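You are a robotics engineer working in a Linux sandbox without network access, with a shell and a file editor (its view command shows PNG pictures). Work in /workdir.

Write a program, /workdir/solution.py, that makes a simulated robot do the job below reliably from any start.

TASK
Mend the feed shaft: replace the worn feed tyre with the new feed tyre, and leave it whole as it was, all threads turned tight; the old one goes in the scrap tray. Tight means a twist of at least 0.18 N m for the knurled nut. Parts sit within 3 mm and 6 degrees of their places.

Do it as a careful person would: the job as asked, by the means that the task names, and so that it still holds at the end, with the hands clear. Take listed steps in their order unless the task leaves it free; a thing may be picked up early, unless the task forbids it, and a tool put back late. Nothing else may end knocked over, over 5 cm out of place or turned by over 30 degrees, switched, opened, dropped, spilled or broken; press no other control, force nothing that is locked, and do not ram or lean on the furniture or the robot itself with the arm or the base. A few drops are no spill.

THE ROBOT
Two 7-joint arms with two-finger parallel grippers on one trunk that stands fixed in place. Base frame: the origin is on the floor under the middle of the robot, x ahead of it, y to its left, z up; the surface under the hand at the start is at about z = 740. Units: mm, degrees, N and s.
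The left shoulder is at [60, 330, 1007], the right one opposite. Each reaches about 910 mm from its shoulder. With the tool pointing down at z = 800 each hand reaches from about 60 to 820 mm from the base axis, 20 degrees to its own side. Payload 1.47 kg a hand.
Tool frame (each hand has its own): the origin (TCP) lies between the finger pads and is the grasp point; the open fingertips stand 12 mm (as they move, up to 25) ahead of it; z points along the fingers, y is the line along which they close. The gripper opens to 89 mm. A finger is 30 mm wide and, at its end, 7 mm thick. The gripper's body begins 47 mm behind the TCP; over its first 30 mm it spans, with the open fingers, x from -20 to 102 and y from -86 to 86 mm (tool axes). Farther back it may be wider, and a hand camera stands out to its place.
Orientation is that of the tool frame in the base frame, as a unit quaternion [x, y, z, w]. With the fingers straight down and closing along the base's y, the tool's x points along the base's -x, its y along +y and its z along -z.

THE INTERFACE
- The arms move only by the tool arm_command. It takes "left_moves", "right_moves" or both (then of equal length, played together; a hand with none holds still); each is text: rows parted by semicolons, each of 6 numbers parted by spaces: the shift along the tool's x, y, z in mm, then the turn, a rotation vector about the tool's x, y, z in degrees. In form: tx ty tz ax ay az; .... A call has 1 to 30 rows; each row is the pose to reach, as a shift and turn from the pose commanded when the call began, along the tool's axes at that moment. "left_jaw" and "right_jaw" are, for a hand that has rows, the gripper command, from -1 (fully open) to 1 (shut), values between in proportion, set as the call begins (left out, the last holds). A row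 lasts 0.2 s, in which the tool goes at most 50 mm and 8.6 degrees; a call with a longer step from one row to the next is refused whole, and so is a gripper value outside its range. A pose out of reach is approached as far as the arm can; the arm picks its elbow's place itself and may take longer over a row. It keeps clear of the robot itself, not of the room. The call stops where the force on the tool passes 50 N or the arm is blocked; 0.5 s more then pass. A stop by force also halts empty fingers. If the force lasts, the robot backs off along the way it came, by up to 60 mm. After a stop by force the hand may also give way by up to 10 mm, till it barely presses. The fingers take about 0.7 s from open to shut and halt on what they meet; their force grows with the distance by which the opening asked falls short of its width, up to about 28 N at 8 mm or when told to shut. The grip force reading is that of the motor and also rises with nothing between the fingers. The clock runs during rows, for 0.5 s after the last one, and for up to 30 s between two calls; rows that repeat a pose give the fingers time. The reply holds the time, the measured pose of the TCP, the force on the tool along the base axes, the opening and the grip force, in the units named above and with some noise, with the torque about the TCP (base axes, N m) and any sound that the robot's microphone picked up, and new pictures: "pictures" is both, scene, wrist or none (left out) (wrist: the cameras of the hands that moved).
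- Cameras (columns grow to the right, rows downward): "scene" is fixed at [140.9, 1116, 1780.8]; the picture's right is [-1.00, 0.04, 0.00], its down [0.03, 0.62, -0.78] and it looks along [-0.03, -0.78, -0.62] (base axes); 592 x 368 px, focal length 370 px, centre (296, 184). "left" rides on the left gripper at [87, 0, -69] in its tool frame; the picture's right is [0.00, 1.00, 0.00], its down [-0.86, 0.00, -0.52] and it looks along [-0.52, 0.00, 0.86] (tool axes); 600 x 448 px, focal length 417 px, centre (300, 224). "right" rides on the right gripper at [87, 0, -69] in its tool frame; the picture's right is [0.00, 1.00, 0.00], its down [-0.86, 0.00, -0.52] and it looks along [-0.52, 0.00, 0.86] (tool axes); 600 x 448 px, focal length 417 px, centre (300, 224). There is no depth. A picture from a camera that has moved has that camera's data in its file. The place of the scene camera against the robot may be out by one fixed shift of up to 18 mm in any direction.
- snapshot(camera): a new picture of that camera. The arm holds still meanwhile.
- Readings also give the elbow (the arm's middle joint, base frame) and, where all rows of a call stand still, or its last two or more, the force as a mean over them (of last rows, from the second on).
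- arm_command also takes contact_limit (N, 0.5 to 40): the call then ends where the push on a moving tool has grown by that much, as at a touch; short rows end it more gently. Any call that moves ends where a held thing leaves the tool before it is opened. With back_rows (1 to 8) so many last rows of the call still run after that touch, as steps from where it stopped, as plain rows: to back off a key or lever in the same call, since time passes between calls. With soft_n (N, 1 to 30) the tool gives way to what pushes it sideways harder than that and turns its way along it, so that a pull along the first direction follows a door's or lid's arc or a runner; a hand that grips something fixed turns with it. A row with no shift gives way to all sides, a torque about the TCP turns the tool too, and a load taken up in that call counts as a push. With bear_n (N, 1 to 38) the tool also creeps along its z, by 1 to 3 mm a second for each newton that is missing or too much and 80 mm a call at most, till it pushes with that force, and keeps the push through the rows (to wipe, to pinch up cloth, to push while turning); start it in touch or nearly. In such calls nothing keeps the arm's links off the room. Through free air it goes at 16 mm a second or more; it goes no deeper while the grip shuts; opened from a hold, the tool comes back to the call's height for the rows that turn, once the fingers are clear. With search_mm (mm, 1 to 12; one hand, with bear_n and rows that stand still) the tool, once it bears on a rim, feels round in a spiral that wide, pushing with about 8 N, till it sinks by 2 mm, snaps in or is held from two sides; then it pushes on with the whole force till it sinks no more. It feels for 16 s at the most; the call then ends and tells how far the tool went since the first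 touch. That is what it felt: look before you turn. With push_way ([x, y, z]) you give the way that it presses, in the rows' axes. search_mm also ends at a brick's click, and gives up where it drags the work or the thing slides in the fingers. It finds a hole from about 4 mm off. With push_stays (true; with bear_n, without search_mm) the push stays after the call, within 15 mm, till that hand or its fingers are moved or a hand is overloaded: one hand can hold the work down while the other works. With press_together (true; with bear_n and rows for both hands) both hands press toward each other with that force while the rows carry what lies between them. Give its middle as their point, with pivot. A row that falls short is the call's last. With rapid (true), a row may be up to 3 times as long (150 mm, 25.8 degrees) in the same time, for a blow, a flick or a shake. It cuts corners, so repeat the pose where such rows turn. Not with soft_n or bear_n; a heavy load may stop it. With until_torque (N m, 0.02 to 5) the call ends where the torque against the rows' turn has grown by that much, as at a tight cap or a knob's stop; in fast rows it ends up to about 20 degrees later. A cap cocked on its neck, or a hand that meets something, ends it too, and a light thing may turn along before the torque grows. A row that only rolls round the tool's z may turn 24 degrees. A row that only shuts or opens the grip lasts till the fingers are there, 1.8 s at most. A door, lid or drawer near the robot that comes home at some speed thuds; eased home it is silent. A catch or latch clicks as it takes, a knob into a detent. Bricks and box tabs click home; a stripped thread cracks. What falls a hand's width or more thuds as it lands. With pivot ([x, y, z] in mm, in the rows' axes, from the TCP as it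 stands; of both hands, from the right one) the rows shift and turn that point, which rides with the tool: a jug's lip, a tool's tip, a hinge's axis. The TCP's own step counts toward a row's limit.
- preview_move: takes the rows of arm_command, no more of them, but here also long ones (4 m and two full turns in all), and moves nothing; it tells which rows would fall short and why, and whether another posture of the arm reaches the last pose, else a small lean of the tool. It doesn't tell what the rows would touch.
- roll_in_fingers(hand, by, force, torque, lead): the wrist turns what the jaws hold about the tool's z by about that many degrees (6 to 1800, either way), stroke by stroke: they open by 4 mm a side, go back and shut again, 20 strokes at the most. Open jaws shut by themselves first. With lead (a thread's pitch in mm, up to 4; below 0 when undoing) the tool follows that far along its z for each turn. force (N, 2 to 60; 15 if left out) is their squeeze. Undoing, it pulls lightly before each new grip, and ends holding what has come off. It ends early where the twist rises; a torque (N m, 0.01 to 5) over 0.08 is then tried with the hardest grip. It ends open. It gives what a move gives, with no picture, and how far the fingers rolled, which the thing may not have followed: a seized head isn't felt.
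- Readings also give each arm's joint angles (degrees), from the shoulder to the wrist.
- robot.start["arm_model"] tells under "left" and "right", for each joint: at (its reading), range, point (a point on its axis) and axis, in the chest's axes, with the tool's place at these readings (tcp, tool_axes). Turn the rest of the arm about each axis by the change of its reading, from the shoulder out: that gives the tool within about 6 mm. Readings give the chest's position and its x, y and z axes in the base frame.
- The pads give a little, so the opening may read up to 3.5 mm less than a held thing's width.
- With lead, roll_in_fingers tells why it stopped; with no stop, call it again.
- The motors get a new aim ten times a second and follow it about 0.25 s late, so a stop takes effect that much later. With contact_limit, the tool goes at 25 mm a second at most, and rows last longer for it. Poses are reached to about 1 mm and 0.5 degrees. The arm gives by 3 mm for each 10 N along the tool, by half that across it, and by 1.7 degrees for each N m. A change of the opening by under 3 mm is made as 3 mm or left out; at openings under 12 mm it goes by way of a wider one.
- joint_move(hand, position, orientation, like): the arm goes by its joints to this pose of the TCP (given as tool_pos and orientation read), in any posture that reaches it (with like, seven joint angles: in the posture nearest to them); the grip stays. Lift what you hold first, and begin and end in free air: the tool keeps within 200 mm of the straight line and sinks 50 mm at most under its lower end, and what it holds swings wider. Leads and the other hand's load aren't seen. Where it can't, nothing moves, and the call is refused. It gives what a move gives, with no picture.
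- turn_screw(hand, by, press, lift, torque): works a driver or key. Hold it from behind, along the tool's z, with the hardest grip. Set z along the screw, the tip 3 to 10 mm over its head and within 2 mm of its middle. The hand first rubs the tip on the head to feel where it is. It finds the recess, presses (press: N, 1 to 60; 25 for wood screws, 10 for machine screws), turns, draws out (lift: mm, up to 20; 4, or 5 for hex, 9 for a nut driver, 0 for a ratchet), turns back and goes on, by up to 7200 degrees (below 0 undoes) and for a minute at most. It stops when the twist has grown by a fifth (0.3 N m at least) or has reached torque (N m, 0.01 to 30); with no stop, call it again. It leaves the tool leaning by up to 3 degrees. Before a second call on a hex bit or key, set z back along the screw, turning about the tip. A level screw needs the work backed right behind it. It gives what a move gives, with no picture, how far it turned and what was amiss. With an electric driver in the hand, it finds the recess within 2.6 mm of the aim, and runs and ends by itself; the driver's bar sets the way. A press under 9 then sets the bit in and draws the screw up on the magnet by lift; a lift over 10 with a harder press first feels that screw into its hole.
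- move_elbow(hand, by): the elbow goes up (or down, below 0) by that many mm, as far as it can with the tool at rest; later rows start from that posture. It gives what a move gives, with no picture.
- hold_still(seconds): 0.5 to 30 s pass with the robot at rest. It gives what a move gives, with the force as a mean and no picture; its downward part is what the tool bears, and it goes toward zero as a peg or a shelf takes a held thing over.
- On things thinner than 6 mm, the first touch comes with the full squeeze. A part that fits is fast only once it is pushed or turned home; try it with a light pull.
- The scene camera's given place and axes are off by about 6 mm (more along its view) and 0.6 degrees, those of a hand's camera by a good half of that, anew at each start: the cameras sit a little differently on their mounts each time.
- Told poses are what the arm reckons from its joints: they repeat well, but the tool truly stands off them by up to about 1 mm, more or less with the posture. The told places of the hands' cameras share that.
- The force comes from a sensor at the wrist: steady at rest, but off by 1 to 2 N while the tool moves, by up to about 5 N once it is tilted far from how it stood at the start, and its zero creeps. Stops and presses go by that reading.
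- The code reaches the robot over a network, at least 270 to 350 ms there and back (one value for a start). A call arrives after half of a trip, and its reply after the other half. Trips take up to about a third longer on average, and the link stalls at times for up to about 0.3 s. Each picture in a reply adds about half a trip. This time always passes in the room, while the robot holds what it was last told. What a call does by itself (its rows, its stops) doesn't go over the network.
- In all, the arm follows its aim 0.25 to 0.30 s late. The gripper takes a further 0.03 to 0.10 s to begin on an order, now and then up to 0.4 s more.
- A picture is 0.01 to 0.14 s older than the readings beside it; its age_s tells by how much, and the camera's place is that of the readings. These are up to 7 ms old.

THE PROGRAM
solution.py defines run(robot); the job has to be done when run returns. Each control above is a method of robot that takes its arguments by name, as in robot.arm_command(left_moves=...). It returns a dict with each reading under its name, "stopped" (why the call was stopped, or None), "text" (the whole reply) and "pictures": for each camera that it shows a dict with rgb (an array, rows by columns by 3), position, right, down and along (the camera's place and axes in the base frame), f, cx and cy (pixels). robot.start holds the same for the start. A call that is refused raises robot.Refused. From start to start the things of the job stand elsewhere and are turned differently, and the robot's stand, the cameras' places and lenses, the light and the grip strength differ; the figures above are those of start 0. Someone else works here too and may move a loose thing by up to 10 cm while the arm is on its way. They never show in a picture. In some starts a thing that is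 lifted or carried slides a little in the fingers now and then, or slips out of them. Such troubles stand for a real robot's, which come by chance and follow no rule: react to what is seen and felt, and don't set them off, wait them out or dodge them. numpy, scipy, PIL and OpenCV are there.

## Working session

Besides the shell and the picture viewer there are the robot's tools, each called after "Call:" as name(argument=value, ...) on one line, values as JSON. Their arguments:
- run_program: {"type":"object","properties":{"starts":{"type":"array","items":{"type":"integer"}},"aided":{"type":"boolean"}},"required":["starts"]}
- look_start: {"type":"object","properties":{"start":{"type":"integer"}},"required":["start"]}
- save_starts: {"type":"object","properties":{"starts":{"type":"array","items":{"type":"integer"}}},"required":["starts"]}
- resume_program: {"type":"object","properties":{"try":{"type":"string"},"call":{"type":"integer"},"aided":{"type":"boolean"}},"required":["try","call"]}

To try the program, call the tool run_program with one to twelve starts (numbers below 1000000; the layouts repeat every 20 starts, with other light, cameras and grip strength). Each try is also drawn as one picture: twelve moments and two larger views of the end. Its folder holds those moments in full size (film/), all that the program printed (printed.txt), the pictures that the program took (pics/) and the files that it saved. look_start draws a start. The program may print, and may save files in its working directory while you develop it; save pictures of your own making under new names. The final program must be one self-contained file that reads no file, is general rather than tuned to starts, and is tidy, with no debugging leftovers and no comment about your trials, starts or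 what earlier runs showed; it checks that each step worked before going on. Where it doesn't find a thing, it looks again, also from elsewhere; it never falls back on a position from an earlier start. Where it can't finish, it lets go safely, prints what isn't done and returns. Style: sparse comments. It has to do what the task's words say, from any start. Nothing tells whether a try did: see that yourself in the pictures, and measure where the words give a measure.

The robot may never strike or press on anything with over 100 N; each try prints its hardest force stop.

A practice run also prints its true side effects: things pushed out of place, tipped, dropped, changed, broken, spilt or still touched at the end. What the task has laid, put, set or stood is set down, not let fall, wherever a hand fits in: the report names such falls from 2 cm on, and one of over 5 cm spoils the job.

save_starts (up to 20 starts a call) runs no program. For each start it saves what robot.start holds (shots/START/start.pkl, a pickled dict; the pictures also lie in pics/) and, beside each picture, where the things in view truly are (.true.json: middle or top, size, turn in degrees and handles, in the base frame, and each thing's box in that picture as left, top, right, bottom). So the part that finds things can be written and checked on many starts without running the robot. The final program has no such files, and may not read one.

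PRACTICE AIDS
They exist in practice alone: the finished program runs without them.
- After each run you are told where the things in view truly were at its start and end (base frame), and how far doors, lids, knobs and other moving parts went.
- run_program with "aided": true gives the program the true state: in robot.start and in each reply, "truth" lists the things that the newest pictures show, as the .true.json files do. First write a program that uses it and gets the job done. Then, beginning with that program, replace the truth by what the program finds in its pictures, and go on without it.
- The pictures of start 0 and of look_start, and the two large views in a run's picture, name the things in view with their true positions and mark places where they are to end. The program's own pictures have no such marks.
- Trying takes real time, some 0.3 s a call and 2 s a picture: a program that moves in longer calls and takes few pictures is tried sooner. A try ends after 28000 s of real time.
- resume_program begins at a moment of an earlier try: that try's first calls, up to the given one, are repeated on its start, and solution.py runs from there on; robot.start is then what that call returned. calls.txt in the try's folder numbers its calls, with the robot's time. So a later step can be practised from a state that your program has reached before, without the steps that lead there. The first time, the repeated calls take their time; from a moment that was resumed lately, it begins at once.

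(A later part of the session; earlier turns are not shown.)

```bash
cd /workdir; ls -R runs/002_start0 | head -60; head -c 3500 runs/002_start0/printed.txt; cat runs/002_start0/calls.txt | cut -c1-150 | head -12
```

```text
runs/002_start0:
calls.txt
film
film.png
pics
printed.txt
solution.py

runs/002_start0/film:
00_0s.png
01_6s.png
02_6s.png
03_11s.png
04_18s.png
05_18s.png
06_23s.png
07_23s.png
08_29s.png
09_36s.png
10_36s.png
11_36s.png

runs/002_start0/pics:
000_left.json
000_left.png
000_right.json
000_right.png
000_scene.json
000_scene.png
005_right.json
005_right.png
008_right.json
008_right.png
012_right.json
012_right.png
015_right.json
015_right.png
019_right.json
019_right.png
022_right.json
022_right.png
026_right.json
026_right.png
031_right.json
031_right.png
['Refused', 'start']
 t 2.0 p [ 399.7  400.4 1099.8] z [ 0.    -0.002 -1.   ] x [-1.    -0.002  0.   ] F [0.1, -0.4, 0.1] T [0.06, 0.02, 0.0] w 88.8 g 0.1 q [74.9, -56.6, -48.0, 115.5, -40.0, 105.4, -149.1] stop None
t: 2.0
left_tool_pos: [399.7, 400.4, 1099.8]
left_orientation: [-0.001, 1.0, -0.001, 0.0]
left_wrist_force: [0.1, -0.4, 0.1]
left_wrist_torque: [0.06, 0.02, 0.0]
left_grip_width: 88.8
left_grasp_force: 0.1
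left_joint angles: [74.9, -56.6, -48.0, 115.5, -40.0, 105.4, -149.1]
left_elbow: [39.0, 558.0, 1197.9]
right_tool_pos: [451.2, -102.6, 1046.6]
right_orientation: [0.0, 1.0, 0.0, 0.0]
right_wrist_force: [0.0, 0.0, 0.0]
right_wrist_torque: [0.01, 0.0, -0.01]
right_grip_width: 88.8
right_grasp_force: 0.1
right_joint angles: [30.2, -5.3, 0.0, 109.7, 0.0, 75.6, -149.9]
right_elbow: [82.1, -317.1, 1304.0]
left joints allow a turn about the tool's z of: [60.0, -360.0]
chest position: [-0.1, -0.1, 1007.0]
chest axes: [[1.0, 0.0, 0.0], [0.0, 1.0, 0.0], [0.0, 0.0, 1.0]]
dict_keys(['stopped', 'text', 't', 'left_tool_pos', 'left_orientation', 'left_wrist_force', 'left_wrist_torque', 'left_grip_width', 'left_grasp_force', 'left_joint angles', 'left_elbow', 'right_tool_pos', 'right_orientation', 'right_wrist_force', 'right_wrist_torque', 'right_grip_width', 'right_grasp_force', 'right_joint angles', 'right_elbow', "left joints allow a turn about the tool's z of", 'chest position', 'chest axes', 'truth', 'pictures'])
 t 4.5 p [604.6  40.6 950. ] z [ 0.  0. -1.] x [-1.    -0.002 -0.   ] F [0.0, 0.1, 0.4] T [0.01, -0.01, 0.0] w 88.8 g 0.0 q [32.7, 41.1, 2.6, 61.1, -1.7, 77.9, -145.0] stop None
right joints allow a turn about the tool's z of: [340.0, -30.0]
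 t 5.5 p [605.4  39.5 949.5] z [ 0.  0. -1.] x [-1.  0.  0.] F [-0.1, 0.0, -0.3] T [0.0, -0.01, 0.0] w 88.8 g 0.0 q [32.6, 41.1, 2.6, 61.2, -1.7, 77.8, -145.1] stop None
taken
 t 7.3 p [604.4  40.2 905.7] z [-0.002 -0.    -1.   ] x [-1.    -0.002  0.002] F [0.2, 0.3, -0.1] T [-0.04, 0.03, 0.0] w 88.8 g 0.0 q [32.3, 41.6, 3.0, 67.6, -2.1, 71.0, -144.8] stop None
right joints allow a turn about the tool's z of: [340.0, -30.0]
 t 8.4 p [605.5  39.7 904.4] z [ 0.  0. -1.] x [-1.  0.  0.] F [0.1, 0.2, -0.2] T [-0.04, 0.01, 0.0] w 88.8 g 0.1 q [32.3, 41.7, 3.0, 67.5, -2.1, 70.8, -144.9] stop None
taken
 t 10.8 p [545.4  39.1 900.3] z [ 0.502 -0.003 -0.865] x [-0.865  0.005 -0.502] F [0.5, -0.7, -0.7] T [0.08, 0.0, 0.06] w 88.8 g 0.1 q [49.7, 18.7, -9.3, 112.8, -34.7, 30.1, -110.7] stop None
right joints allow a turn about the tool's z of: [350.0, -70.0]
 t 11.8 p [544.5  40.7 899.7] z [ 0.5   -0.001 -0.866] x [-0.866 -0.004 -0.5  ] F [0.6, -0.5, -0.4] T [0.07, 0.04, 0.04] w 88.8 g 0.1 q [52.5, 18.9, -12.2, 112.9, -33.0, 29.5, -112.3] stop None
taken
 t 13.8 p [554.9  40.3 849.7] z [ 0.499  0.    -0.867] x [-0.867  0.006 -0.499] F [0.1, -0.2, -0.1] T [0.02, 0.02, 0.01] w 88.8 g 0.1 q [51.8, 25.5, -13.2, 112.3, -35.5, 23.6, -108.3] stop None
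right joints allow a turn about the tool's z of: [350.0, -70.0]
 t 14.9 p [554.6  40.6 850.8] z [ 0.499  0.004 -0.867] x [-0.867 -0.001 -0.499] F [0.2, 0.0, 0.1] T [0.0, 0.03, 0.0] w 88.8 g 0.0 q [51.5, 25.3, -13.0, 112.5, -35.5, 23.4, -108.9] stop None
taken
 t 17.5 p [604.5  40.1 998.7] z [ 0.26  -0.001 -0.966] x [-0.966 -0.006 -0.26 ] F [-0.1, -0.2, -0.9] T [0.03, -0.05, 0.0] w 88.8 g 0.0 q [37.0, 27.5, 0.1, 78.6, -10.2, 62.3, -139.5] stop None
right joints allow a turn about the tool's z of: [340.0, -40.0]
 t 18.6 p [ 606.    40.3 1001.2] z [ 0.262 -0.01 2.0 s arm_command
2 4.5 s arm_command
3 5.5 s arm_command
4 5.9 s snapshot
5 7.3 s arm_command
6 8.4 s arm_command
7 8.7 s snapshot
8 10.8 s arm_command
9 11.8 s arm_command
10 12.2 s snapshot
11 13.8 s arm_command
12 14.9 s arm_command
```

```bash
cd /workdir; cat > sheet.py <<'E'
import sys,cv2,numpy as np,glob,os
# sheet.py out cols scale files...
out,cols,sc=sys.argv[1],int(sys.argv[2]),float(sys.argv[3])
ims=[]
for f in sys.argv[4:]:
    crop=None
    if '@' in f: f,c=f.split('@'); crop=list(map(int,c.split(',')))
    im=cv2.imread(f)
    if crop: im=im[crop[1]:crop[3],crop[0]:crop[2]]
    im=cv2.resize(im,None,fx=sc,fy=sc,interpolation=cv2.INTER_CUBIC if sc>1 else cv2.INTER_AREA)
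    cv2.putText(im,os.path.basename(f)[:-4],(4,14),0,0.45,(0,255,255),1); ims.append(im)
H=max(i.shape[0] for i in ims); W=max(i.shape[1] for i in ims)
rows=-(-len(ims)//cols); S=np.zeros((rows*H,cols*W,3),np.uint8)
for k,i in enumerate(ims): S[k//cols*H:k//cols*H+i.shape[0],k%cols*W:k%cols*W+i.shape[1]]=i
cv2.imwrite(out,S)
E
python3 sheet.py v/a.png 3 1 runs/002_start0/pics/0{05,08,12,15,19,22,26,31}_right.png
```

```text
(no output)
```

View /workdir/v/a.png

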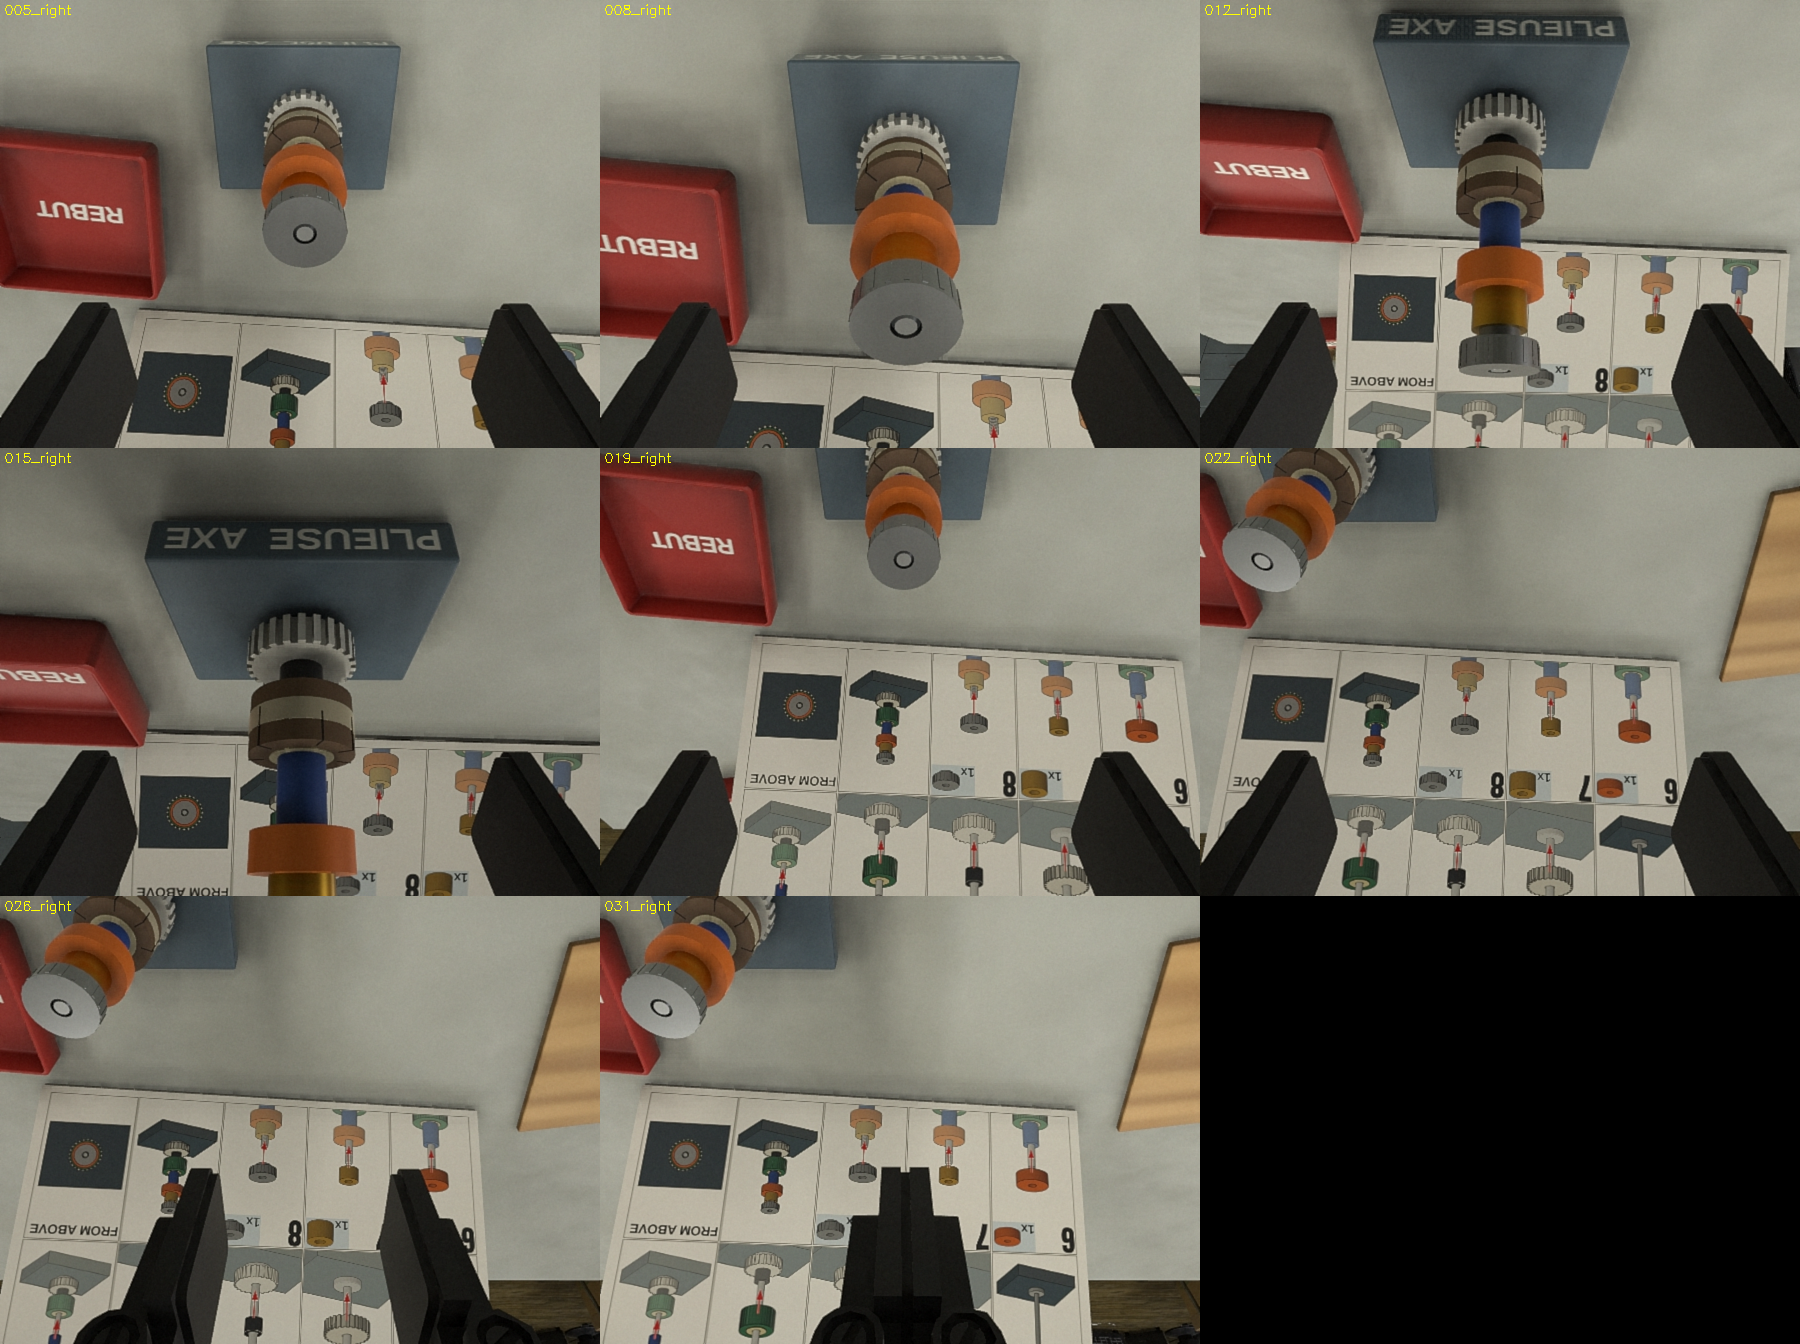

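```bash
cd /workdir; cat > lib0.py <<'E'
import numpy as np, cv2, pickle
from scipy.spatial.transform import Rotation as Rot
np.set_printoptions(suppress=True,linewidth=200,precision=2)
DOWN=np.array([[-1.,0,0],[0,1,0],[0,0,-1]])
def ori(yaw=0,tilt=0):
    return Rot.from_euler('z',yaw,degrees=True).as_matrix()@Rot.from_euler('y',-tilt,degrees=True).as_matrix()@DOWN
def jawof(w): return float(np.clip(1-2*w/88.8,-1,1))
class Bot:
    def __init__(s,robot):
        s.r=robot; s.last=dict(robot.start); s.cmd={h:s.pose(h) for h in('left','right')}
    def pose(s,h):
        return np.array(s.last[h+'_tool_pos'],float),Rot.from_quat(s.last[h+'_orientation']).as_matrix()
    def upd(s,r):
        s.last.update(r); return r
    def sync(s,h,t=0.6):
        s.upd(s.r.hold_still(seconds=t)); s.cmd[h]=s.pose(h)
    def go(s,h,p=None,R=None,step=30,astep=6,w=None,hold=0,**kw):
        p0,R0=s.cmd[h]
        p=p0 if p is None else np.array(p,float); R=R0 if R is None else R
        d=R0.T@(p-p0); a=Rot.from_matrix(R0.T@R).as_rotvec(degrees=True)
        n=int(max(1,np.ceil(np.linalg.norm(d)/step),np.ceil(np.linalg.norm(a)/astep)))
        n=min(n,30-hold)
        rows=[np.r_[d,a]*(i+1)/n for i in range(n)]+[np.r_[d,a]]*hold
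        A={h+'_moves':';'.join(' '.join('%.3f'%v for v in r) for r in rows)}
        if w is not None: A[h+'_jaw']=jawof(w)
        r=s.upd(s.r.arm_command(**A,**kw))
        s.cmd[h]=(p,R)
        if r['stopped'] or 'bear_n' in kw or 'soft_n' in kw: s.cmd[h]=s.pose(h)
        return r
    def show(s,h,tag=''):
        l=s.last; p,R=s.pose(h)
        print(tag,'t',l['t'],'p',p,'z',R[:,2].round(3).tolist(),'yaw %.1f'%np.degrees(np.arctan2(-R[0,1],R[1,1])),'F',l[h+'_wrist_force'],'T',l[h+'_wrist_torque'],'w',l[h+'_grip_width'],'g',l[h+'_grasp_force'],'stop',l['stopped'],'|',extra(l))
    def snap(s,h):
        r=s.r.snapshot(camera=h); s.truth=r.get('truth'); return r['pictures'][h]
    def tr(s,*names):
        for t in s.truth or []:
            if any(n in t['name'] for n in names): print('    ',t['name'],t.get('centre'),'yaw',t.get('yaw'),'tilt',t.get('tilt'),t.get('foot_top_z'))
def extra(r):
    return ' | '.join(l for l in r['text'].split('\n') if not l.startswith(('left_','right_','chest','t:','right joints','left joints')))
E
cat > solution.py <<'E'
import sys; sys.path.insert(0,'/workdir')
from lib0 import *
def run(robot):
    b=Bot(robot); h='right'
    S=np.array([605,40,0.])
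    b.go('left',[400,400,1100])
    b.go(h,[450,-100,800],ori(),hold=2); b.show(h)
    for w in (88.8,39,20):
        b.go(h,[450,-100,775],w=w,hold=4); b.show(h,'above')
        b.go(h,[450,-100,740],step=2,contact_limit=2); b.show(h,'touch')
        b.sync(h); b.show(h,'still')
        b.go(h,[450,-100,775],hold=2); b.show(h,'up')
    b.go(h,[450,-100,950],w=45)
    b.go(h,S+[0,0,930],ori(-90),hold=2); b.show(h)
    b.go(h,S+[0,0,898],hold=2); b.show(h)
    b.snap(h); b.tr('nut')
    b.go(h,w=0,hold=4); b.show(h,'grip')
    b.snap(h); b.tr('nut','holder')
    for i in range(6):
        r=b.upd(robot.roll_in_fingers(hand=h,by=-360,lead=-1.5,torque=0.6)); b.show(h,'roll'); print([k for k in r if not k.startswith(('left','right','chest'))])
        b.snap(h); b.tr('nut','holder')
E
```

```text
(no output)
```

Call:
run_program(starts=[0], aided=true)

```text
start 0: the program ran to its end; ended at 264 s after 32 calls; force stops 0; side effects: none; picture: runs/003_start0/film.png
truly, at the start (base frame, mm): drive gear middle [605.0, 40.0, 774.0], turned -90.0 degrees; new feed tyre middle [567.0, 367.0, 752.0], turned 36.0 degrees; long spacer middle [605.0, 40.0, 831.0], turned -90.0 degrees; guide disc middle [605.0, 40.0, 850.0], turned -90.0 degrees; brass bush middle [605.0, 40.0, 864.0], turned -90.0 degrees; knurled nut middle [605.0, 40.0, 879.0], turned -90.0 degrees; worn feed tyre middle [605.0, 40.0, 806.0], turned -90.0 degrees; scrap tray inside top [677.0, -124.0, 743.0], turned -96.0 degrees; shaft holder middle [605.0, 40.0, 813.0], turned -90.0 degrees; scrap tray middle [677.0, -124.0, 754.0], turned -96.0 degrees
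truly, at the end (base frame, mm): drive gear middle [605.0, 40.0, 774.0], turned -90.0 degrees; new feed tyre middle [567.0, 367.0, 752.0], turned 36.0 degrees; long spacer middle [605.0, 40.0, 831.0], turned -90.0 degrees; guide disc middle [605.0, 40.0, 850.0], turned -90.0 degrees; brass bush middle [605.0, 40.0, 864.0], turned -90.0 degrees; knurled nut middle [605.0, 40.0, 887.0], turned -89.0 degrees; worn feed tyre middle [605.0, 40.0, 806.0], turned -90.0 degrees; scrap tray inside top [677.0, -124.0, 743.0], turned -96.0 degrees; shaft holder middle [605.0, 40.0, 813.0], turned -90.0 degrees; scrap tray middle [677.0, -124.0, 754.0], turned -96.0 degrees; leaflet middle [884.0, 102.0, 873.0], turned -94.0 degrees
9, -0.02] w 27.2 g 28.0 stop None | 
     knurled nut [605.0, 40.0, 879.0] yaw -90.0 tilt 0 [872.0, 887.0]
     shaft holder [605.0, 40.0, 813.0] yaw -90.0 tilt 0 [740.0, 887.0]
roll t 76.0 p [605.1  39.8 899.5] z [-0.003, 0.0, -1.0] yaw -90.2 F [-0.1, 0.2, -0.3] T [-0.03, -0.02, 0.01] w 41.2 g 0.0 stop None | fingers rolled: -360.0 | strokes: 4
['stopped', 'text', 't', 'fingers rolled', 'strokes', 'truth', 'pictures']
     knurled nut [605.0, 40.0, 880.0] yaw -90.0 tilt 0 [873.0, 888.0]
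     shaft holder [605.0, 40.0, 813.0] yaw -90.0 tilt 0 [740.0, 887.0]
roll t 113.3 p [605.1  39.8 901.3] z [-0.013, -0.007, -1.0] yaw -90.3 F [0.0, 0.1, -0.3] T [-0.02, 0.01, 0.0] w 41.2 g 0.1 stop None | fingers rolled: -360.0 | strokes: 4
['stopped', 'text', 't', 'fingers rolled', 'strokes', 'truth', 'pictures']
     knurled nut [605.0, 40.0, 882.0] yaw -91.0 tilt 0 [874.0, 889.0]
     shaft holder [605.0, 40.0, 813.0] yaw -90.0 tilt 0 [740.0, 887.0]
roll t 150.7 p [605.   39.7 902.5] z [-0.014, -0.011, -1.0] yaw -90.2 F [0.0, 0.0, -0.4] T [0.0, 0.02, 0.0] w 41.2 g 0.1 stop None | fingers rolled: -360.0 | strokes: 4
['stopped', 'text', 't', 'fingers rolled', 'strokes', 'truth', 'pictures']
     knurled nut [605.0, 40.0, 883.0] yaw -90.0 tilt 0 [875.0, 890.0]
     shaft holder [605.0, 40.0, 813.0] yaw -90.0 tilt 0 [740.0, 887.0]
roll t 188.1 p [605.2  40.4 904.1] z [-0.017, -0.025, -1.0] yaw -89.9 F [0.0, -0.2, -0.3] T [0.02, 0.0, -0.01] w 41.2 g 0.2 stop None | fingers rolled: -360.0 | strokes: 4
['stopped', 'text', 't', 'fingers rolled', 'strokes', 'truth', 'pictures']
     knurled nut [605.0, 40.0, 884.0] yaw -90.0 tilt 0 [877.0, 892.0]
     shaft holder [605.0, 40.0, 813.0] yaw -90.0 tilt 0 [740.0, 887.0]
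roll t 225.5 p [604.9  41.1 905.2] z [-0.015, -0.03, -0.999] yaw -89.4 F [0.0, 0.0, -0.1] T [0.01, -0.01, 0.0] w 41.2 g 0.1 stop None | fingers rolled: -360.0 | strokes: 4
['stopped', 'text', 't', 'fingers rolled', 'strokes', 'truth', 'pictures']
     knurled nut [605.0, 40.0, 885.0] yaw -90.0 tilt 0 [878.0, 893.0]
     shaft holder [605.0, 40.0, 813.0] yaw -90.0 tilt 0 [740.0, 887.0]
roll t 263.5 p [604.9  41.2 906.4] z [-0.005, -0.04, -0.999] yaw -89.0 F [0.1, -0.1, -0.2] T [0.03, 0.02, 0.0] w 41.2 g 0.1 stop None | fingers rolled: -360.0 | strokes: 4
['stopped', 'text', 't', 'fingers rolled', 'strokes', 'truth', 'pictures']
     knurled nut [605.0, 40.0, 887.0] yaw -89.0 tilt 0 [879.0, 894.0]
     shaft holder [605.0, 40.0, 813.0] yaw -90.0 tilt 0 [740.0, 887.0]
```

```bash
cd /workdir; head -20 runs/003_start0/printed.txt; ls runs/003_start0/pics/*.png; python3 sheet.py v/a.png 3 1 $(ls runs/003_start0/pics/*right.png | sed -n '2p;3p;$p')
```

```text
 t 5.0 p [ 450.1 -100.5  799.9] z [0.0, 0.0, -1.0] yaw -0.0 F [0.0, 0.0, -0.2] T [0.0, 0.0, -0.01] w 88.8 g 0.1 stop None | 
above t 7.0 p [ 449.7 -100.   775.3] z [0.0, 0.0, -1.0] yaw -0.0 F [-0.1, 0.0, -0.3] T [0.0, -0.02, 0.01] w 88.8 g 0.1 stop None | 
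touch t 10.6 p [ 449.7 -100.   752.1] z [0.0, 0.0, -1.0] yaw -0.0 F [0.2, -0.1, -0.1] T [0.0, 0.01, 0.0] w 88.8 g 0.6 stop stopped in row 14 (right hand): the force on the tool changed by as much as was asked; the commanded pose now lies on the row's line, as far along as the tool got | stopped in row 14 (right hand): the force on the tool changed by as much as was asked; the commanded pose now lies on the row's line, as far along as the tool got
still t 12.0 p [ 449.7 -100.   752.1] z [0.0, 0.0, -1.0] yaw 0.1 F [0.0, 0.0, -0.2] T [-0.01, 0.0, 0.01] w 88.8 g 0.1 stop None | 
up t 13.5 p [ 450.1 -100.5  774.6] z [0.0, 0.0, -1.0] yaw -0.0 F [-0.1, 0.2, -0.3] T [-0.02, -0.02, 0.0] w 88.8 g 0.1 stop None | 
above t 15.7 p [ 450.1 -100.5  774.5] z [0.0, 0.0, -1.0] yaw -0.0 F [-0.2, 0.2, -0.3] T [-0.03, -0.03, 0.0] w 38.8 g 0.1 stop None | 
touch t 18.1 p [ 450.7 -100.2  764.2] z [0.0, 0.0, -1.0] yaw -0.0 F [0.0, -0.1, 0.1] T [0.01, 0.0, 0.0] w 38.8 g 0.2 stop stopped in row 8 (right hand): the force on the tool changed by as much as was asked; the commanded pose now lies on the row's line, as far along as the tool got | stopped in row 8 (right hand): the force on the tool changed by as much as was asked; the commanded pose now lies on the row's line, as far along as the tool got
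still t 19.6 p [ 450.6 -100.2  764.2] z [0.0, 0.0, -1.0] yaw -0.0 F [0.0, 0.0, -0.1] T [-0.01, 0.0, 0.0] w 38.8 g 0.1 stop None | 
up t 21.1 p [ 449.2 -100.5  774.6] z [0.0, 0.0, -1.0] yaw -0.0 F [0.1, 0.2, -0.4] T [-0.03, 0.02, 0.0] w 38.8 g 0.0 stop None | 
above t 23.1 p [ 449.2 -100.5  774.6] z [0.0, 0.0, -1.0] yaw -0.0 F [0.1, 0.2, -0.3] T [-0.03, 0.02, 0.0] w 20.0 g 0.1 stop None | 
touch t 25.5 p [ 449.5 -100.1  765.3] z [0.0, 0.0, -1.0] yaw -0.0 F [0.1, 0.0, 0.0] T [0.0, 0.02, 0.0] w 20.0 g 0.1 stop stopped in row 7 (right hand): the force on the tool changed by as much as was asked; the commanded pose now lies on the row's line, as far along as the tool got | stopped in row 7 (right hand): the force on the tool changed by as much as was asked; the commanded pose now lies on the row's line, as far along as the tool got
still t 26.9 p [ 449.5 -100.1  765.3] z [0.0, 0.0, -1.0] yaw -0.0 F [0.0, 0.2, 0.0] T [-0.02, 0.0, 0.0] w 20.0 g 0.1 stop None | 
up t 28.4 p [ 449.8 -100.3  775. ] z [0.0, 0.0, -1.0] yaw 0.1 F [-0.1, 0.1, -0.2] T [-0.01, -0.01, 0.0] w 20.0 g 0.0 stop None | 
 t 34.8 p [605.4  40.4 930.3] z [0.003, -0.0, -1.0] yaw -90.3 F [-0.2, -0.2, -0.1] T [0.02, -0.03, 0.0] w 44.8 g 0.1 stop None | 
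 t 36.5 p [605.4  39.7 897.9] z [0.003, -0.0, -1.0] yaw -90.3 F [0.0, 0.0, -0.1] T [0.0, 0.0, 0.0] w 44.8 g 0.1 stop None | 
     knurled nut [605.0, 40.0, 879.0] yaw -90.0 tilt 0 [872.0, 887.0]
grip t 39.3 p [604.9  39.8 898. ] z [0.0, 0.0, -1.0] yaw -90.2 F [-2.3, -0.9, 0.3] T [0.1, 0.09, -0.02] w 27.2 g 28.0 stop None | 
     knurled nut [605.0, 40.0, 879.0] yaw -90.0 tilt 0 [872.0, 887.0]
     shaft holder [605.0, 40.0, 813.0] yaw -90.0 tilt 0 [740.0, 887.0]
roll t 76.0 p [605.1  39.8 899.5] z [-0.003, 0.0, -1.0] yaw -90.2 F [-0.1, 0.2, -0.3] T [-0.03, -0.02, 0.01] w 41.2 g 0.0 stop None | fingers rolled: -360.0 | strokes: 4
runs/003_start0/pics/000_left.png
runs/003_start0/pics/000_right.png
runs/003_start0/pics/000_scene.png
runs/003_start0/pics/024_right.png
runs/003_start0/pics/026_right.png
runs/003_start0/pics/029_right.png
runs/003_start0/pics/032_right.png
runs/003_start0/pics/035_right.png
runs/003_start0/pics/038_right.png
runs/003_start0/pics/041_right.png
runs/003_start0/pics/044_right.png
```

View /workdir/v/a.png

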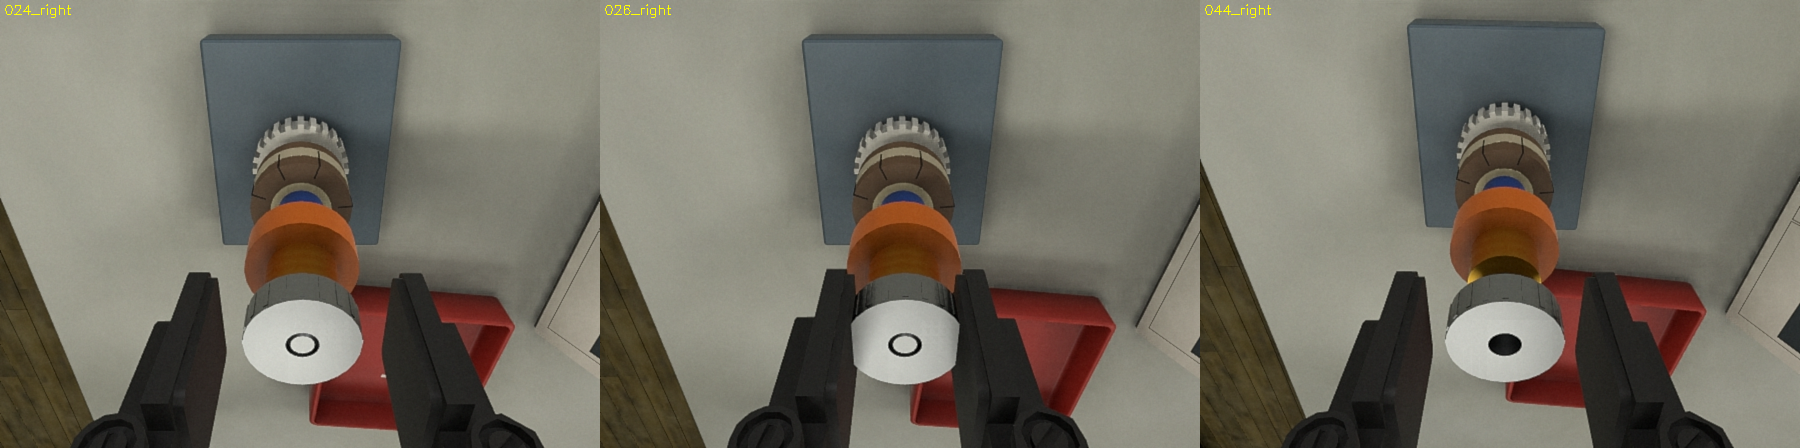

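```bash
cd /workdir; sed -i "s/'stop',l\['stopped'\],'|',extra(l))/'|',extra(l)[:230].replace('the commanded pose now lies on the row','..'))/" lib0.py; cat > solution.py <<'E'
import sys; sys.path.insert(0,'/workdir')
from lib0 import *
def run(robot):
    b=Bot(robot); h='right'
    S=np.array([605,40,0.])
    b.sync(h)
    b.go(h,S+[0,0,905.5],ori(-90),hold=2); b.show(h)
    for i in range(3):
        r=b.upd(robot.roll_in_fingers(hand=h,by=-1440,lead=-1.25)); b.show(h,'roll')
        b.snap(h); b.tr('nut')
        if r['right_grip_width']<33: break
    b.sync(h); b.show(h)
    p,R=b.cmd[h]
    b.go(h,p+[0,0,25],step=3,hold=2); b.show(h,'lift')
    b.snap(h); b.tr('nut')
    b.go(h,S+[0,0,p[2]+25],ori(-90),step=3,hold=2); b.show(h,'lift')
    b.snap(h); b.tr('nut')
E
```

```text
(no output)
```

Call:
resume_program(try="003_start0", call=31, aided=true)

```text
start 0: the program ran to its end; ended at 287 s after 9 calls; force stops 0; side effects: fs nut is still touched; picture: runs/004_start0/film.png
truly, at the start (base frame, mm): drive gear middle [605.0, 40.0, 774.0], turned -90.0 degrees; new feed tyre middle [567.0, 367.0, 752.0], turned 36.0 degrees; long spacer middle [605.0, 40.0, 831.0], turned -90.0 degrees; guide disc middle [605.0, 40.0, 850.0], turned -90.0 degrees; brass bush middle [605.0, 40.0, 864.0], turned -90.0 degrees; knurled nut middle [605.0, 40.0, 879.0], turned -90.0 degrees; worn feed tyre middle [605.0, 40.0, 806.0], turned -90.0 degrees; scrap tray inside top [677.0, -124.0, 743.0], turned -96.0 degrees; shaft holder middle [605.0, 40.0, 813.0], turned -90.0 degrees; scrap tray middle [677.0, -124.0, 754.0], turned -96.0 degrees
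truly, at the end (base frame, mm): drive gear middle [605.0, 40.0, 774.0], turned -90.0 degrees; new feed tyre middle [567.0, 367.0, 752.0], turned 36.0 degrees; long spacer middle [605.0, 40.0, 831.0], turned -90.0 degrees; guide disc middle [605.0, 40.0, 850.0], turned -90.0 degrees; brass bush middle [605.0, 40.0, 864.0], turned -90.0 degrees; knurled nut middle [605.0, 41.0, 917.0], turned -89.0 degrees; worn feed tyre middle [605.0, 40.0, 806.0], turned -90.0 degrees; scrap tray inside top [677.0, -124.0, 743.0], turned -96.0 degrees; shaft holder middle [605.0, 40.0, 813.0], turned -90.0 degrees; scrap tray middle [677.0, -124.0, 754.0], turned -96.0 degrees; leaflet middle [884.0, 102.0, 873.0], turned -94.0 degrees
 t 266.4 p [604.6  39.9 905.9] z [-0.003, -0.006, -1.0] yaw -90.1 F [0.1, -0.1, -0.3] T [0.03, 0.03, 0.0] w 41.2 g 0.1 | 
roll t 275.0 p [605.2  40.  911.3] z [0.001, 0.002, -1.0] yaw 30.1 F [-0.1, -0.1, -0.8] T [0.03, 0.0, 0.0] w 27.2 g 28.1 | fingers rolled: -120.0 | strokes: 2 | stopped: it has come off its thread and is still held
     knurled nut [605.0, 40.0, 892.0] yaw 31.0 tilt 0 [884.0, 899.0]
 t 277.0 p [605.1  39.9 911.1] z [0.001, 0.002, -1.0] yaw 30.1 F [-0.1, -0.2, -0.8] T [0.04, 0.0, -0.01] w 27.2 g 28.0 | 
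lift t 280.1 p [605.3  40.4 936.2] z [0.001, 0.002, -1.0] yaw 30.1 F [0.0, 0.0, -0.9] T [0.02, 0.01, -0.01] w 27.2 g 27.9 | 
     knurled nut [605.0, 40.0, 917.0] yaw 31.0 tilt 0 [909.0, 924.0]
lift t 286.0 p [605.1  40.2 936.2] z [-0.0, 0.003, -1.0] yaw -89.9 F [0.1, 0.0, -0.6] T [0.01, 0.02, 0.0] w 27.2 g 27.7 | 
     knurled nut [605.0, 41.0, 917.0] yaw -89.0 tilt 0 [909.0, 925.0]
```

```bash
cd /workdir; tail -12 runs/004_start0/calls.txt; cat > solution.py <<'E'
import sys; sys.path.insert(0,'/workdir')
from lib0 import *
def run(robot):
    b=Bot(robot); h='right'
    S=np.array([605,40,0.])
    b.sync(h)
    b.go(h,S+[0,0,925],ori(-90),hold=2); b.show(h)
    b.snap(h); b.tr('nut')
    b.go(h,S+[0,0,895],step=1.5,contact_limit=4); b.show(h,'down')
    b.snap(h); b.tr('nut')
    b.go(h,hold=4,bear_n=6); b.show(h,'bear')
    b.snap(h); b.tr('nut')
    for i in range(4):
        r=b.upd(robot.roll_in_fingers(hand=h,by=1080,lead=1.25,torque=0.3)); b.show(h,'roll')
        b.snap(h); b.tr('nut','holder')
        if r['stopped'] or 'stopped' in r['text']: break
        b.sync(h); p,R=b.cmd[h]
        b.go(h,S+[0,0,p[2]],ori(-90),hold=2); b.show(h)
    b.sync(h); p,R=b.cmd[h]
    b.go(h,S+[0,0,p[2]],ori(-30),hold=2); b.show(h)
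    b.go(h,w=0,hold=4); b.show(h,'grip')
    for k in range(4):
        b.go(h,R=ori(-30-5*(k+1)),astep=1,hold=3); b.show(h,'twist')
        b.snap(h); b.tr('nut','holder')
    b.go(h,w=45,hold=4); b.show(h,'open')
E
```

```text
29 225.5 s roll_in_fingers
30 225.8 s snapshot
31 263.5 s roll_in_fingers
32 264.9 s hold_still
33 266.4 s arm_command
34 275.0 s roll_in_fingers
35 275.3 s snapshot
36 277.0 s hold_still
37 280.1 s arm_command
38 280.4 s snapshot
39 286.0 s arm_command
40 286.4 s snapshot
```

Call:
resume_program(try="004_start0", call=39, aided=true)

```text
start 0: the program ran to its end; ended at 492 s after 29 calls; force stops 0; side effects: none; picture: runs/005_start0/film.png
truly, at the start (base frame, mm): drive gear middle [605.0, 40.0, 774.0], turned -90.0 degrees; new feed tyre middle [567.0, 367.0, 752.0], turned 36.0 degrees; long spacer middle [605.0, 40.0, 831.0], turned -90.0 degrees; guide disc middle [605.0, 40.0, 850.0], turned -90.0 degrees; brass bush middle [605.0, 40.0, 864.0], turned -90.0 degrees; knurled nut middle [605.0, 40.0, 879.0], turned -90.0 degrees; worn feed tyre middle [605.0, 40.0, 806.0], turned -90.0 degrees; scrap tray inside top [677.0, -124.0, 743.0], turned -96.0 degrees; shaft holder middle [605.0, 40.0, 813.0], turned -90.0 degrees; scrap tray middle [677.0, -124.0, 754.0], turned -96.0 degrees
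truly, at the end (base frame, mm): drive gear middle [605.0, 40.0, 774.0], turned -90.0 degrees; new feed tyre middle [567.0, 367.0, 752.0], turned 36.0 degrees; long spacer middle [605.0, 40.0, 831.0], turned -90.0 degrees; guide disc middle [605.0, 40.0, 850.0], turned -90.0 degrees; brass bush middle [605.0, 40.0, 864.0], turned -90.0 degrees; knurled nut middle [605.0, 40.0, 879.0], turned -124.0 degrees; worn feed tyre middle [605.0, 40.0, 806.0], turned -90.0 degrees; scrap tray inside top [677.0, -124.0, 743.0], turned -96.0 degrees; shaft holder middle [605.0, 40.0, 813.0], turned -90.0 degrees; scrap tray middle [677.0, -124.0, 754.0], turned -96.0 degrees; leaflet middle [884.0, 102.0, 873.0], turned -94.0 degrees
approached as far as the arm can: row 13 (row 13: joint 7 at its end (1 is at the shoulder); short by 0.0 mm and 4.0 degrees)
roll t 427.2 p [604.1  40.3 899.3] z [0.002, -0.001, -1.0] yaw 30.4 F [0.1, -0.1, -0.2] T [0.04, 0.04, -0.01] w 42.0 g 0.1 | fingers rolled: 880.0 | strokes: 6
     knurled nut [605.0, 40.0, 880.0] yaw 103.0 tilt 0 [872.0, 887.0]
     shaft holder [605.0, 40.0, 813.0] yaw -90.0 tilt 0 [740.0, 887.0]
 t 430.9 p [603.7  41.3 899.1] z [0.004, -0.002, -1.0] yaw 10.4 F [-0.2, 0.0, 0.2] T [0.02, -0.02, -0.01] w 42.0 g 0.0 | right hand out of reach, approached as far as the arm can: row 4 (row 4: joint 7 at its end (1 is at the shoulder); short by 0.0 mm and 3.0 degrees)
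roll t 466.9 p [604.7  40.2 896.9] z [-0.0, -0.002, -1.0] yaw 164.9 F [0.0, -0.1, -0.2] T [0.03, 0.0, -0.01] w 42.0 g 0.1 | fingers rolled: 231.0 | strokes: 4 | stopped: the twist at the wrist rose to the torque asked for
     knurled nut [605.0, 40.0, 879.0] yaw -124.0 tilt 0 [872.0, 887.0]
     shaft holder [605.0, 40.0, 813.0] yaw -90.0 tilt 0 [740.0, 887.0]
 t 475.8 p [604.2  40.1 896.9] z [0.0, 0.0, -1.0] yaw -30.1 F [0.1, 0.0, -0.1] T [0.02, 0.02, -0.01] w 42.0 g 0.0 | 
grip t 477.8 p [604.4  40.3 896.8] z [0.0, 0.0, -1.0] yaw -30.1 F [-0.7, -0.4, 0.9] T [0.11, -0.05, -0.02] w 28.4 g 27.9 | 
twist t 480.3 p [604.3  40.4 896.7] z [0.0, 0.0, -1.0] yaw -34.8 F [-0.6, -0.6, 0.2] T [0.16, -0.05, 0.11] w 28.4 g 27.9 | 
     knurled nut [605.0, 40.0, 879.0] yaw -124.0 tilt 0 [872.0, 887.0]
     shaft holder [605.0, 40.0, 813.0] yaw -90.0 tilt 0 [740.0, 887.0]
twist t 483.5 p [604.2  40.5 896.7] z [-0.002, 0.001, -1.0] yaw -40.0 F [0.1, 0.6, -0.2] T [-0.14, 0.15, 0.08] w 28.4 g 27.3 | 
     knurled nut [605.0, 40.0, 879.0] yaw -124.0 tilt 0 [872.0, 887.0]
     shaft holder [605.0, 40.0, 813.0] yaw -90.0 tilt 0 [740.0, 887.0]
twist t 486.7 p [604.4  40.4 896.6] z [-0.002, 0.001, -1.0] yaw -44.9 F [-0.7, -0.6, 0.1] T [0.18, -0.08, -0.03] w 28.0 g 27.7 | 
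     knurled nut [605.0, 40.0, 879.0] yaw -124.0 tilt 0 [872.0, 887.0]
     shaft holder [605.0, 40.0, 813.0] yaw -90.0 tilt 0 [740.0, 887.0]
twist t 489.6 p [604.2  40.6 896.6] z [-0.001, 0.003, -1.0] yaw -50.1 F [1.1, 0.2, 0.0] T [0.17, -0.04, 0.09] w 27.2 g 28.0 | 
     knurled nut [605.0, 40.0, 879.0] yaw -124.0 tilt 0 [872.0, 887.0]
     shaft holder [605.0, 40.0, 813.0] yaw -90.0 tilt 0 [740.0, 887.0]
open t 492.2 p [604.2  40.6 896.5] z [-0.0, 0.004, -1.0] yaw -50.2 F [0.0, 0.0, 0.0] T [0.01, 0.02, 0.0] w 45.2 g 0.1 |
```

```bash
cd /workdir; cat runs/005_start0/printed.txt
```

```text
 t 288.9 p [604.3  39.5 925.2] z [-0.0, -0.006, -1.0] yaw -90.4 F [0.2, 0.1, -0.8] T [-0.01, 0.04, -0.01] w 27.2 g 27.8 | 
     knurled nut [604.0, 40.0, 906.0] yaw -89.0 tilt 0 [898.0, 913.0]
down t 293.1 p [604.8  39.8 905.9] z [-0.0, -0.006, -1.0] yaw -90.4 F [-0.2, -0.1, -0.3] T [-0.01, 0.0, -0.01] w 27.2 g 27.9 | stopped in row 14 (right hand): the force on the tool changed by as much as was asked; ..'s line, as far along as the tool got
     knurled nut [605.0, 40.0, 887.0] yaw -89.0 tilt 0 [879.0, 894.0]
bear t 295.5 p [604.8  39.8 905.9] z [0.001, -0.004, -1.0] yaw -90.5 F [-2.7, -2.1, 6.3] T [-0.07, 0.11, -0.02] w 27.2 g 27.7 | 
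     knurled nut [605.0, 40.0, 887.0] yaw -89.0 tilt 0 [879.0, 894.0]
roll t 359.5 p [604.9  39.9 902.7] z [-0.014, 0.003, -1.0] yaw 89.0 F [-0.1, 0.2, -0.3] T [-0.03, -0.01, -0.01] w 41.2 g 0.0 | fingers rolled: 1080.0 | strokes: 7
     knurled nut [605.0, 40.0, 883.0] yaw -90.0 tilt 0 [876.0, 891.0]
     shaft holder [605.0, 40.0, 813.0] yaw -90.0 tilt 0 [740.0, 887.0]
 t 365.8 p [605.6  38.8 902.4] z [-0.009, 0.007, -1.0] yaw 10.6 F [-0.2, 0.2, -0.4] T [-0.02, -0.02, -0.01] w 41.2 g 0.1 | right hand out of reach, approached as far as the arm can: row 13 (row 13: joint 7 at its end (1 is at the shoulder); short by 0.0 mm and 4.0 degrees)
roll t 427.2 p [604.1  40.3 899.3] z [0.002, -0.001, -1.0] yaw 30.4 F [0.1, -0.1, -0.2] T [0.04, 0.04, -0.01] w 42.0 g 0.1 | fingers rolled: 880.0 | strokes: 6
     knurled nut [605.0, 40.0, 880.0] yaw 103.0 tilt 0 [872.0, 887.0]
     shaft holder [605.0, 40.0, 813.0] yaw -90.0 tilt 0 [740.0, 887.0]
 t 430.9 p [603.7  41.3 899.1] z [0.004, -0.002, -1.0] yaw 10.4 F [-0.2, 0.0, 0.2] T [0.02, -0.02, -0.01] w 42.0 g 0.0 | right hand out of reach, approached as far as the arm can: row 4 (row 4: joint 7 at its end (1 is at the shoulder); short by 0.0 mm and 3.0 degrees)
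roll t 466.9 p [604.7  40.2 896.9] z [-0.0, -0.002, -1.0] yaw 164.9 F [0.0, -0.1, -0.2] T [0.03, 0.0, -0.01] w 42.0 g 0.1 | fingers rolled: 231.0 | strokes: 4 | stopped: the twist at the wrist rose to the torque asked for
     knurled nut [605.0, 40.0, 879.0] yaw -124.0 tilt 0 [872.0, 887.0]
     shaft holder [605.0, 40.0, 813.0] yaw -90.0 tilt 0 [740.0, 887.0]
 t 475.8 p [604.2  40.1 896.9] z [0.0, 0.0, -1.0] yaw -30.1 F [0.1, 0.0, -0.1] T [0.02, 0.02, -0.01] w 42.0 g 0.0 | 
grip t 477.8 p [604.4  40.3 896.8] z [0.0, 0.0, -1.0] yaw -30.1 F [-0.7, -0.4, 0.9] T [0.11, -0.05, -0.02] w 28.4 g 27.9 | 
twist t 480.3 p [604.3  40.4 896.7] z [0.0, 0.0, -1.0] yaw -34.8 F [-0.6, -0.6, 0.2] T [0.16, -0.05, 0.11] w 28.4 g 27.9 | 
     knurled nut [605.0, 40.0, 879.0] yaw -124.0 tilt 0 [872.0, 887.0]
     shaft holder [605.0, 40.0, 813.0] yaw -90.0 tilt 0 [740.0, 887.0]
twist t 483.5 p [604.2  40.5 896.7] z [-0.002, 0.001, -1.0] yaw -40.0 F [0.1, 0.6, -0.2] T [-0.14, 0.15, 0.08] w 28.4 g 27.3 | 
     knurled nut [605.0, 40.0, 879.0] yaw -124.0 tilt 0 [872.0, 887.0]
     shaft holder [605.0, 40.0, 813.0] yaw -90.0 tilt 0 [740.0, 887.0]
twist t 486.7 p [604.4  40.4 896.6] z [-0.002, 0.001, -1.0] yaw -44.9 F [-0.7, -0.6, 0.1] T [0.18, -0.08, -0.03] w 28.0 g 27.7 | 
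     knurled nut [605.0, 40.0, 879.0] yaw -124.0 tilt 0 [872.0, 887.0]
     shaft holder [605.0, 40.0, 813.0] yaw -90.0 tilt 0 [740.0, 887.0]
twist t 489.6 p [604.2  40.6 896.6] z [-0.001, 0.003, -1.0] yaw -50.1 F [1.1, 0.2, 0.0] T [0.17, -0.04, 0.09] w 27.2 g 28.0 | 
     knurled nut [605.0, 40.0, 879.0] yaw -124.0 tilt 0 [872.0, 887.0]
     shaft holder [605.0, 40.0, 813.0] yaw -90.0 tilt 0 [740.0, 887.0]
open t 492.2 p [604.2  40.6 896.5] z [-0.0, 0.004, -1.0] yaw -50.2 F [0.0, 0.0, 0.0] T [0.01, 0.02, 0.0] w 45.2 g 0.1 | 
```

```bash
cd /workdir; cat > aided1.py <<'E'
import sys,time; sys.path.insert(0,'/workdir')
from lib0 import *
PART={'knurled nut':(28.5,15,872),'brass bush':(21,15,857),'guide disc':(34,13,844),'long spacer':(17,26,818),'worn feed tyre':(39,24,794),'new feed tyre':(39,24,794)}
G={'knurled nut':[0,0,26.5],'brass bush':[0,0,27],'guide disc':[0,0,26.2],'long spacer':[0,0,31],'worn feed tyre':[9.5,0,30.1],'new feed tyre':[9.5,0,30.1]}
def run(robot):
    t0=time.time()
    b=Bot(robot); h='right'; log=[]
    T={t['name']:t for t in robot.start['truth']}
    def snap(tag,hh='right'):
        pic=b.snap(hh)
        for t in b.truth: T[t['name']]=t
        log.append(dict(tag=tag,hand=hh,pic=pic,pose=b.pose(hh),w=b.last[hh+'_grip_width'],truth=b.truth,t=b.last['t']))
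    def xy(n): return np.array(T[n]['centre'][:2]+[0.])
    S=xy('knurled nut')
    def Rof(n,yaw=0): return ori(yaw,30 if 'tyre' in n else 0)
    def at(n,p,hh='right',R=None,**kw):
        R=Rof(n) if R is None else R
        return b.go(hh,np.array(p,float)-R@G[n],R,**kw)
    def st(n,tag,hh='right'):
        b.show(hh,n+' '+tag); snap(n+' '+tag,hh); b.tr(n)
    def setdown(n,p,hh='right',R=None):
        at(n,p+[0,0,12],hh,R,hold=1); st(n,'over table',hh)
        at(n,p-[0,0,6],hh,R,step=1.5,contact_limit=3); st(n,'down',hh)
        b.go(hh,w=PART[n][0]+18,hold=3)
        at(n,p+[0,0,45],hh,R,step=15,hold=1); st(n,'left',hh)
    # left fetches the tyre
    n='new feed tyre'; q=xy(n); R=ori(0,0); G[n]=[0,0,27]
    drop=S+[-110,90,740]
    b.go(h,[380,-300,1000])
    at(n,q+[0,0,830],'left',R,hold=1,w=70); st(n,'look','left'); q=xy(n)
    at(n,q+[0,0,742],'left',R,step=15,hold=1); st(n,'around','left')
    b.go('left',w=0,hold=4); st(n,'grip','left')
    at(n,q+[0,0,790],'left',R,step=15); at(n,drop+[0,0,50],'left',R); setdown(n,drop,'left',R)
    b.go('left',b.cmd['left'][0]+[0,0,200]); b.go('left',[350,380,1050]); G[n]=G['worn feed tyre']
    for yaw,dx,dy,z in [(0,0,0,990),(0,-30,20,950),(-60,0,0,930),(-120,0,0,930),(-60,0,0,970),(20,0,0,930)]:
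        b.go(h,S+[dx,dy,z],ori(yaw),hold=1,w=70); snap('calib')
    n='knurled nut'
    at(n,S+[0,0,900],R=ori(-60),w=45); at(n,S+[0,0,872],R=ori(-60),step=10,hold=1); st(n,'around')
    for i in range(4):
        r=b.upd(robot.roll_in_fingers(hand=h,by=-1800,lead=-1.25,torque=0.6)); b.show(h,'roll'); print(r['right_joint angles'])
        if 'come off' in r['text']: break
    b.sync(h); st(n,'off')
    b.go(h,b.cmd[h][0]+[0,0,25],step=5)
    park={}
    for k,n in enumerate(['knurled nut','brass bush','guide disc','long spacer','worn feed tyre']):
        d,hh,z=PART[n]
        if k:
            at(n,S+[0,0,915],w=d+18); at(n,S+[0,0,z],step=15,hold=1); st(n,'around')
            b.go(h,w=0,hold=4); st(n,'grip')
            at(n,S+[0,0,900],step=6,hold=1)
        else: at(n,S+[0,0,905],hold=1)
        st(n,'lifted')
        park[n]=S+[-110,-225+75*k,740] if k<4 else np.array(T['scrap tray inside']['top'])
        at(n,park[n]*[1,1,0]+[0,0,900]); setdown(n,park[n])
        at(n,park[n]*[1,1,0]+[0,0,915]); snap('high')
    at(n,S+[-30,0,900]); snap('bare'); b.go(h,S+[0,0,930],ori(),hold=1); snap('bare')
    for n in ['new feed tyre','long spacer','guide disc','brass bush','knurled nut']:
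        d,hh,z=PART[n]; q=xy(n)
        at(n,q+[0,0,915],w=d+22); at(n,q+[0,0,790],hold=1); st(n,'look'); q=xy(n)
        at(n,q+[0,0,740],step=15,hold=1); st(n,'around')
        b.go(h,w=0,hold=4); st(n,'grip')
        at(n,q+[0,0,900],step=25); at(n,S+[0,0,900]); at(n,S+[0,0,891],hold=2); st(n,'over shaft')
        for i in range(3):
            r=at(n,S+[0,0,z-4],step=4,contact_limit=5); st(n,'lowered')
            p,R=b.pose(h)
            if (p+R@G[n])[2]<z+2 or 'nut' in n: break
        if 'nut' in n: break
        b.go(h,w=d+18,hold=3); at(n,S+[0,0,915],step=15); st(n,'done')
    for i in range(3):
        r=b.upd(robot.roll_in_fingers(hand=h,by=1800,lead=1.25,torque=0.28)); b.show(h,'roll'); print(r['right_joint angles'])
        if 'stopped' in r['text']: break
    b.sync(h); b.go(h,b.cmd[h][0]+[0,0,60]); st(n,'end')
    pickle.dump(log,open('log.pkl','wb')); print('real',time.time()-t0)
E
cp aided1.py solution.py
```

```text
(no output)
```

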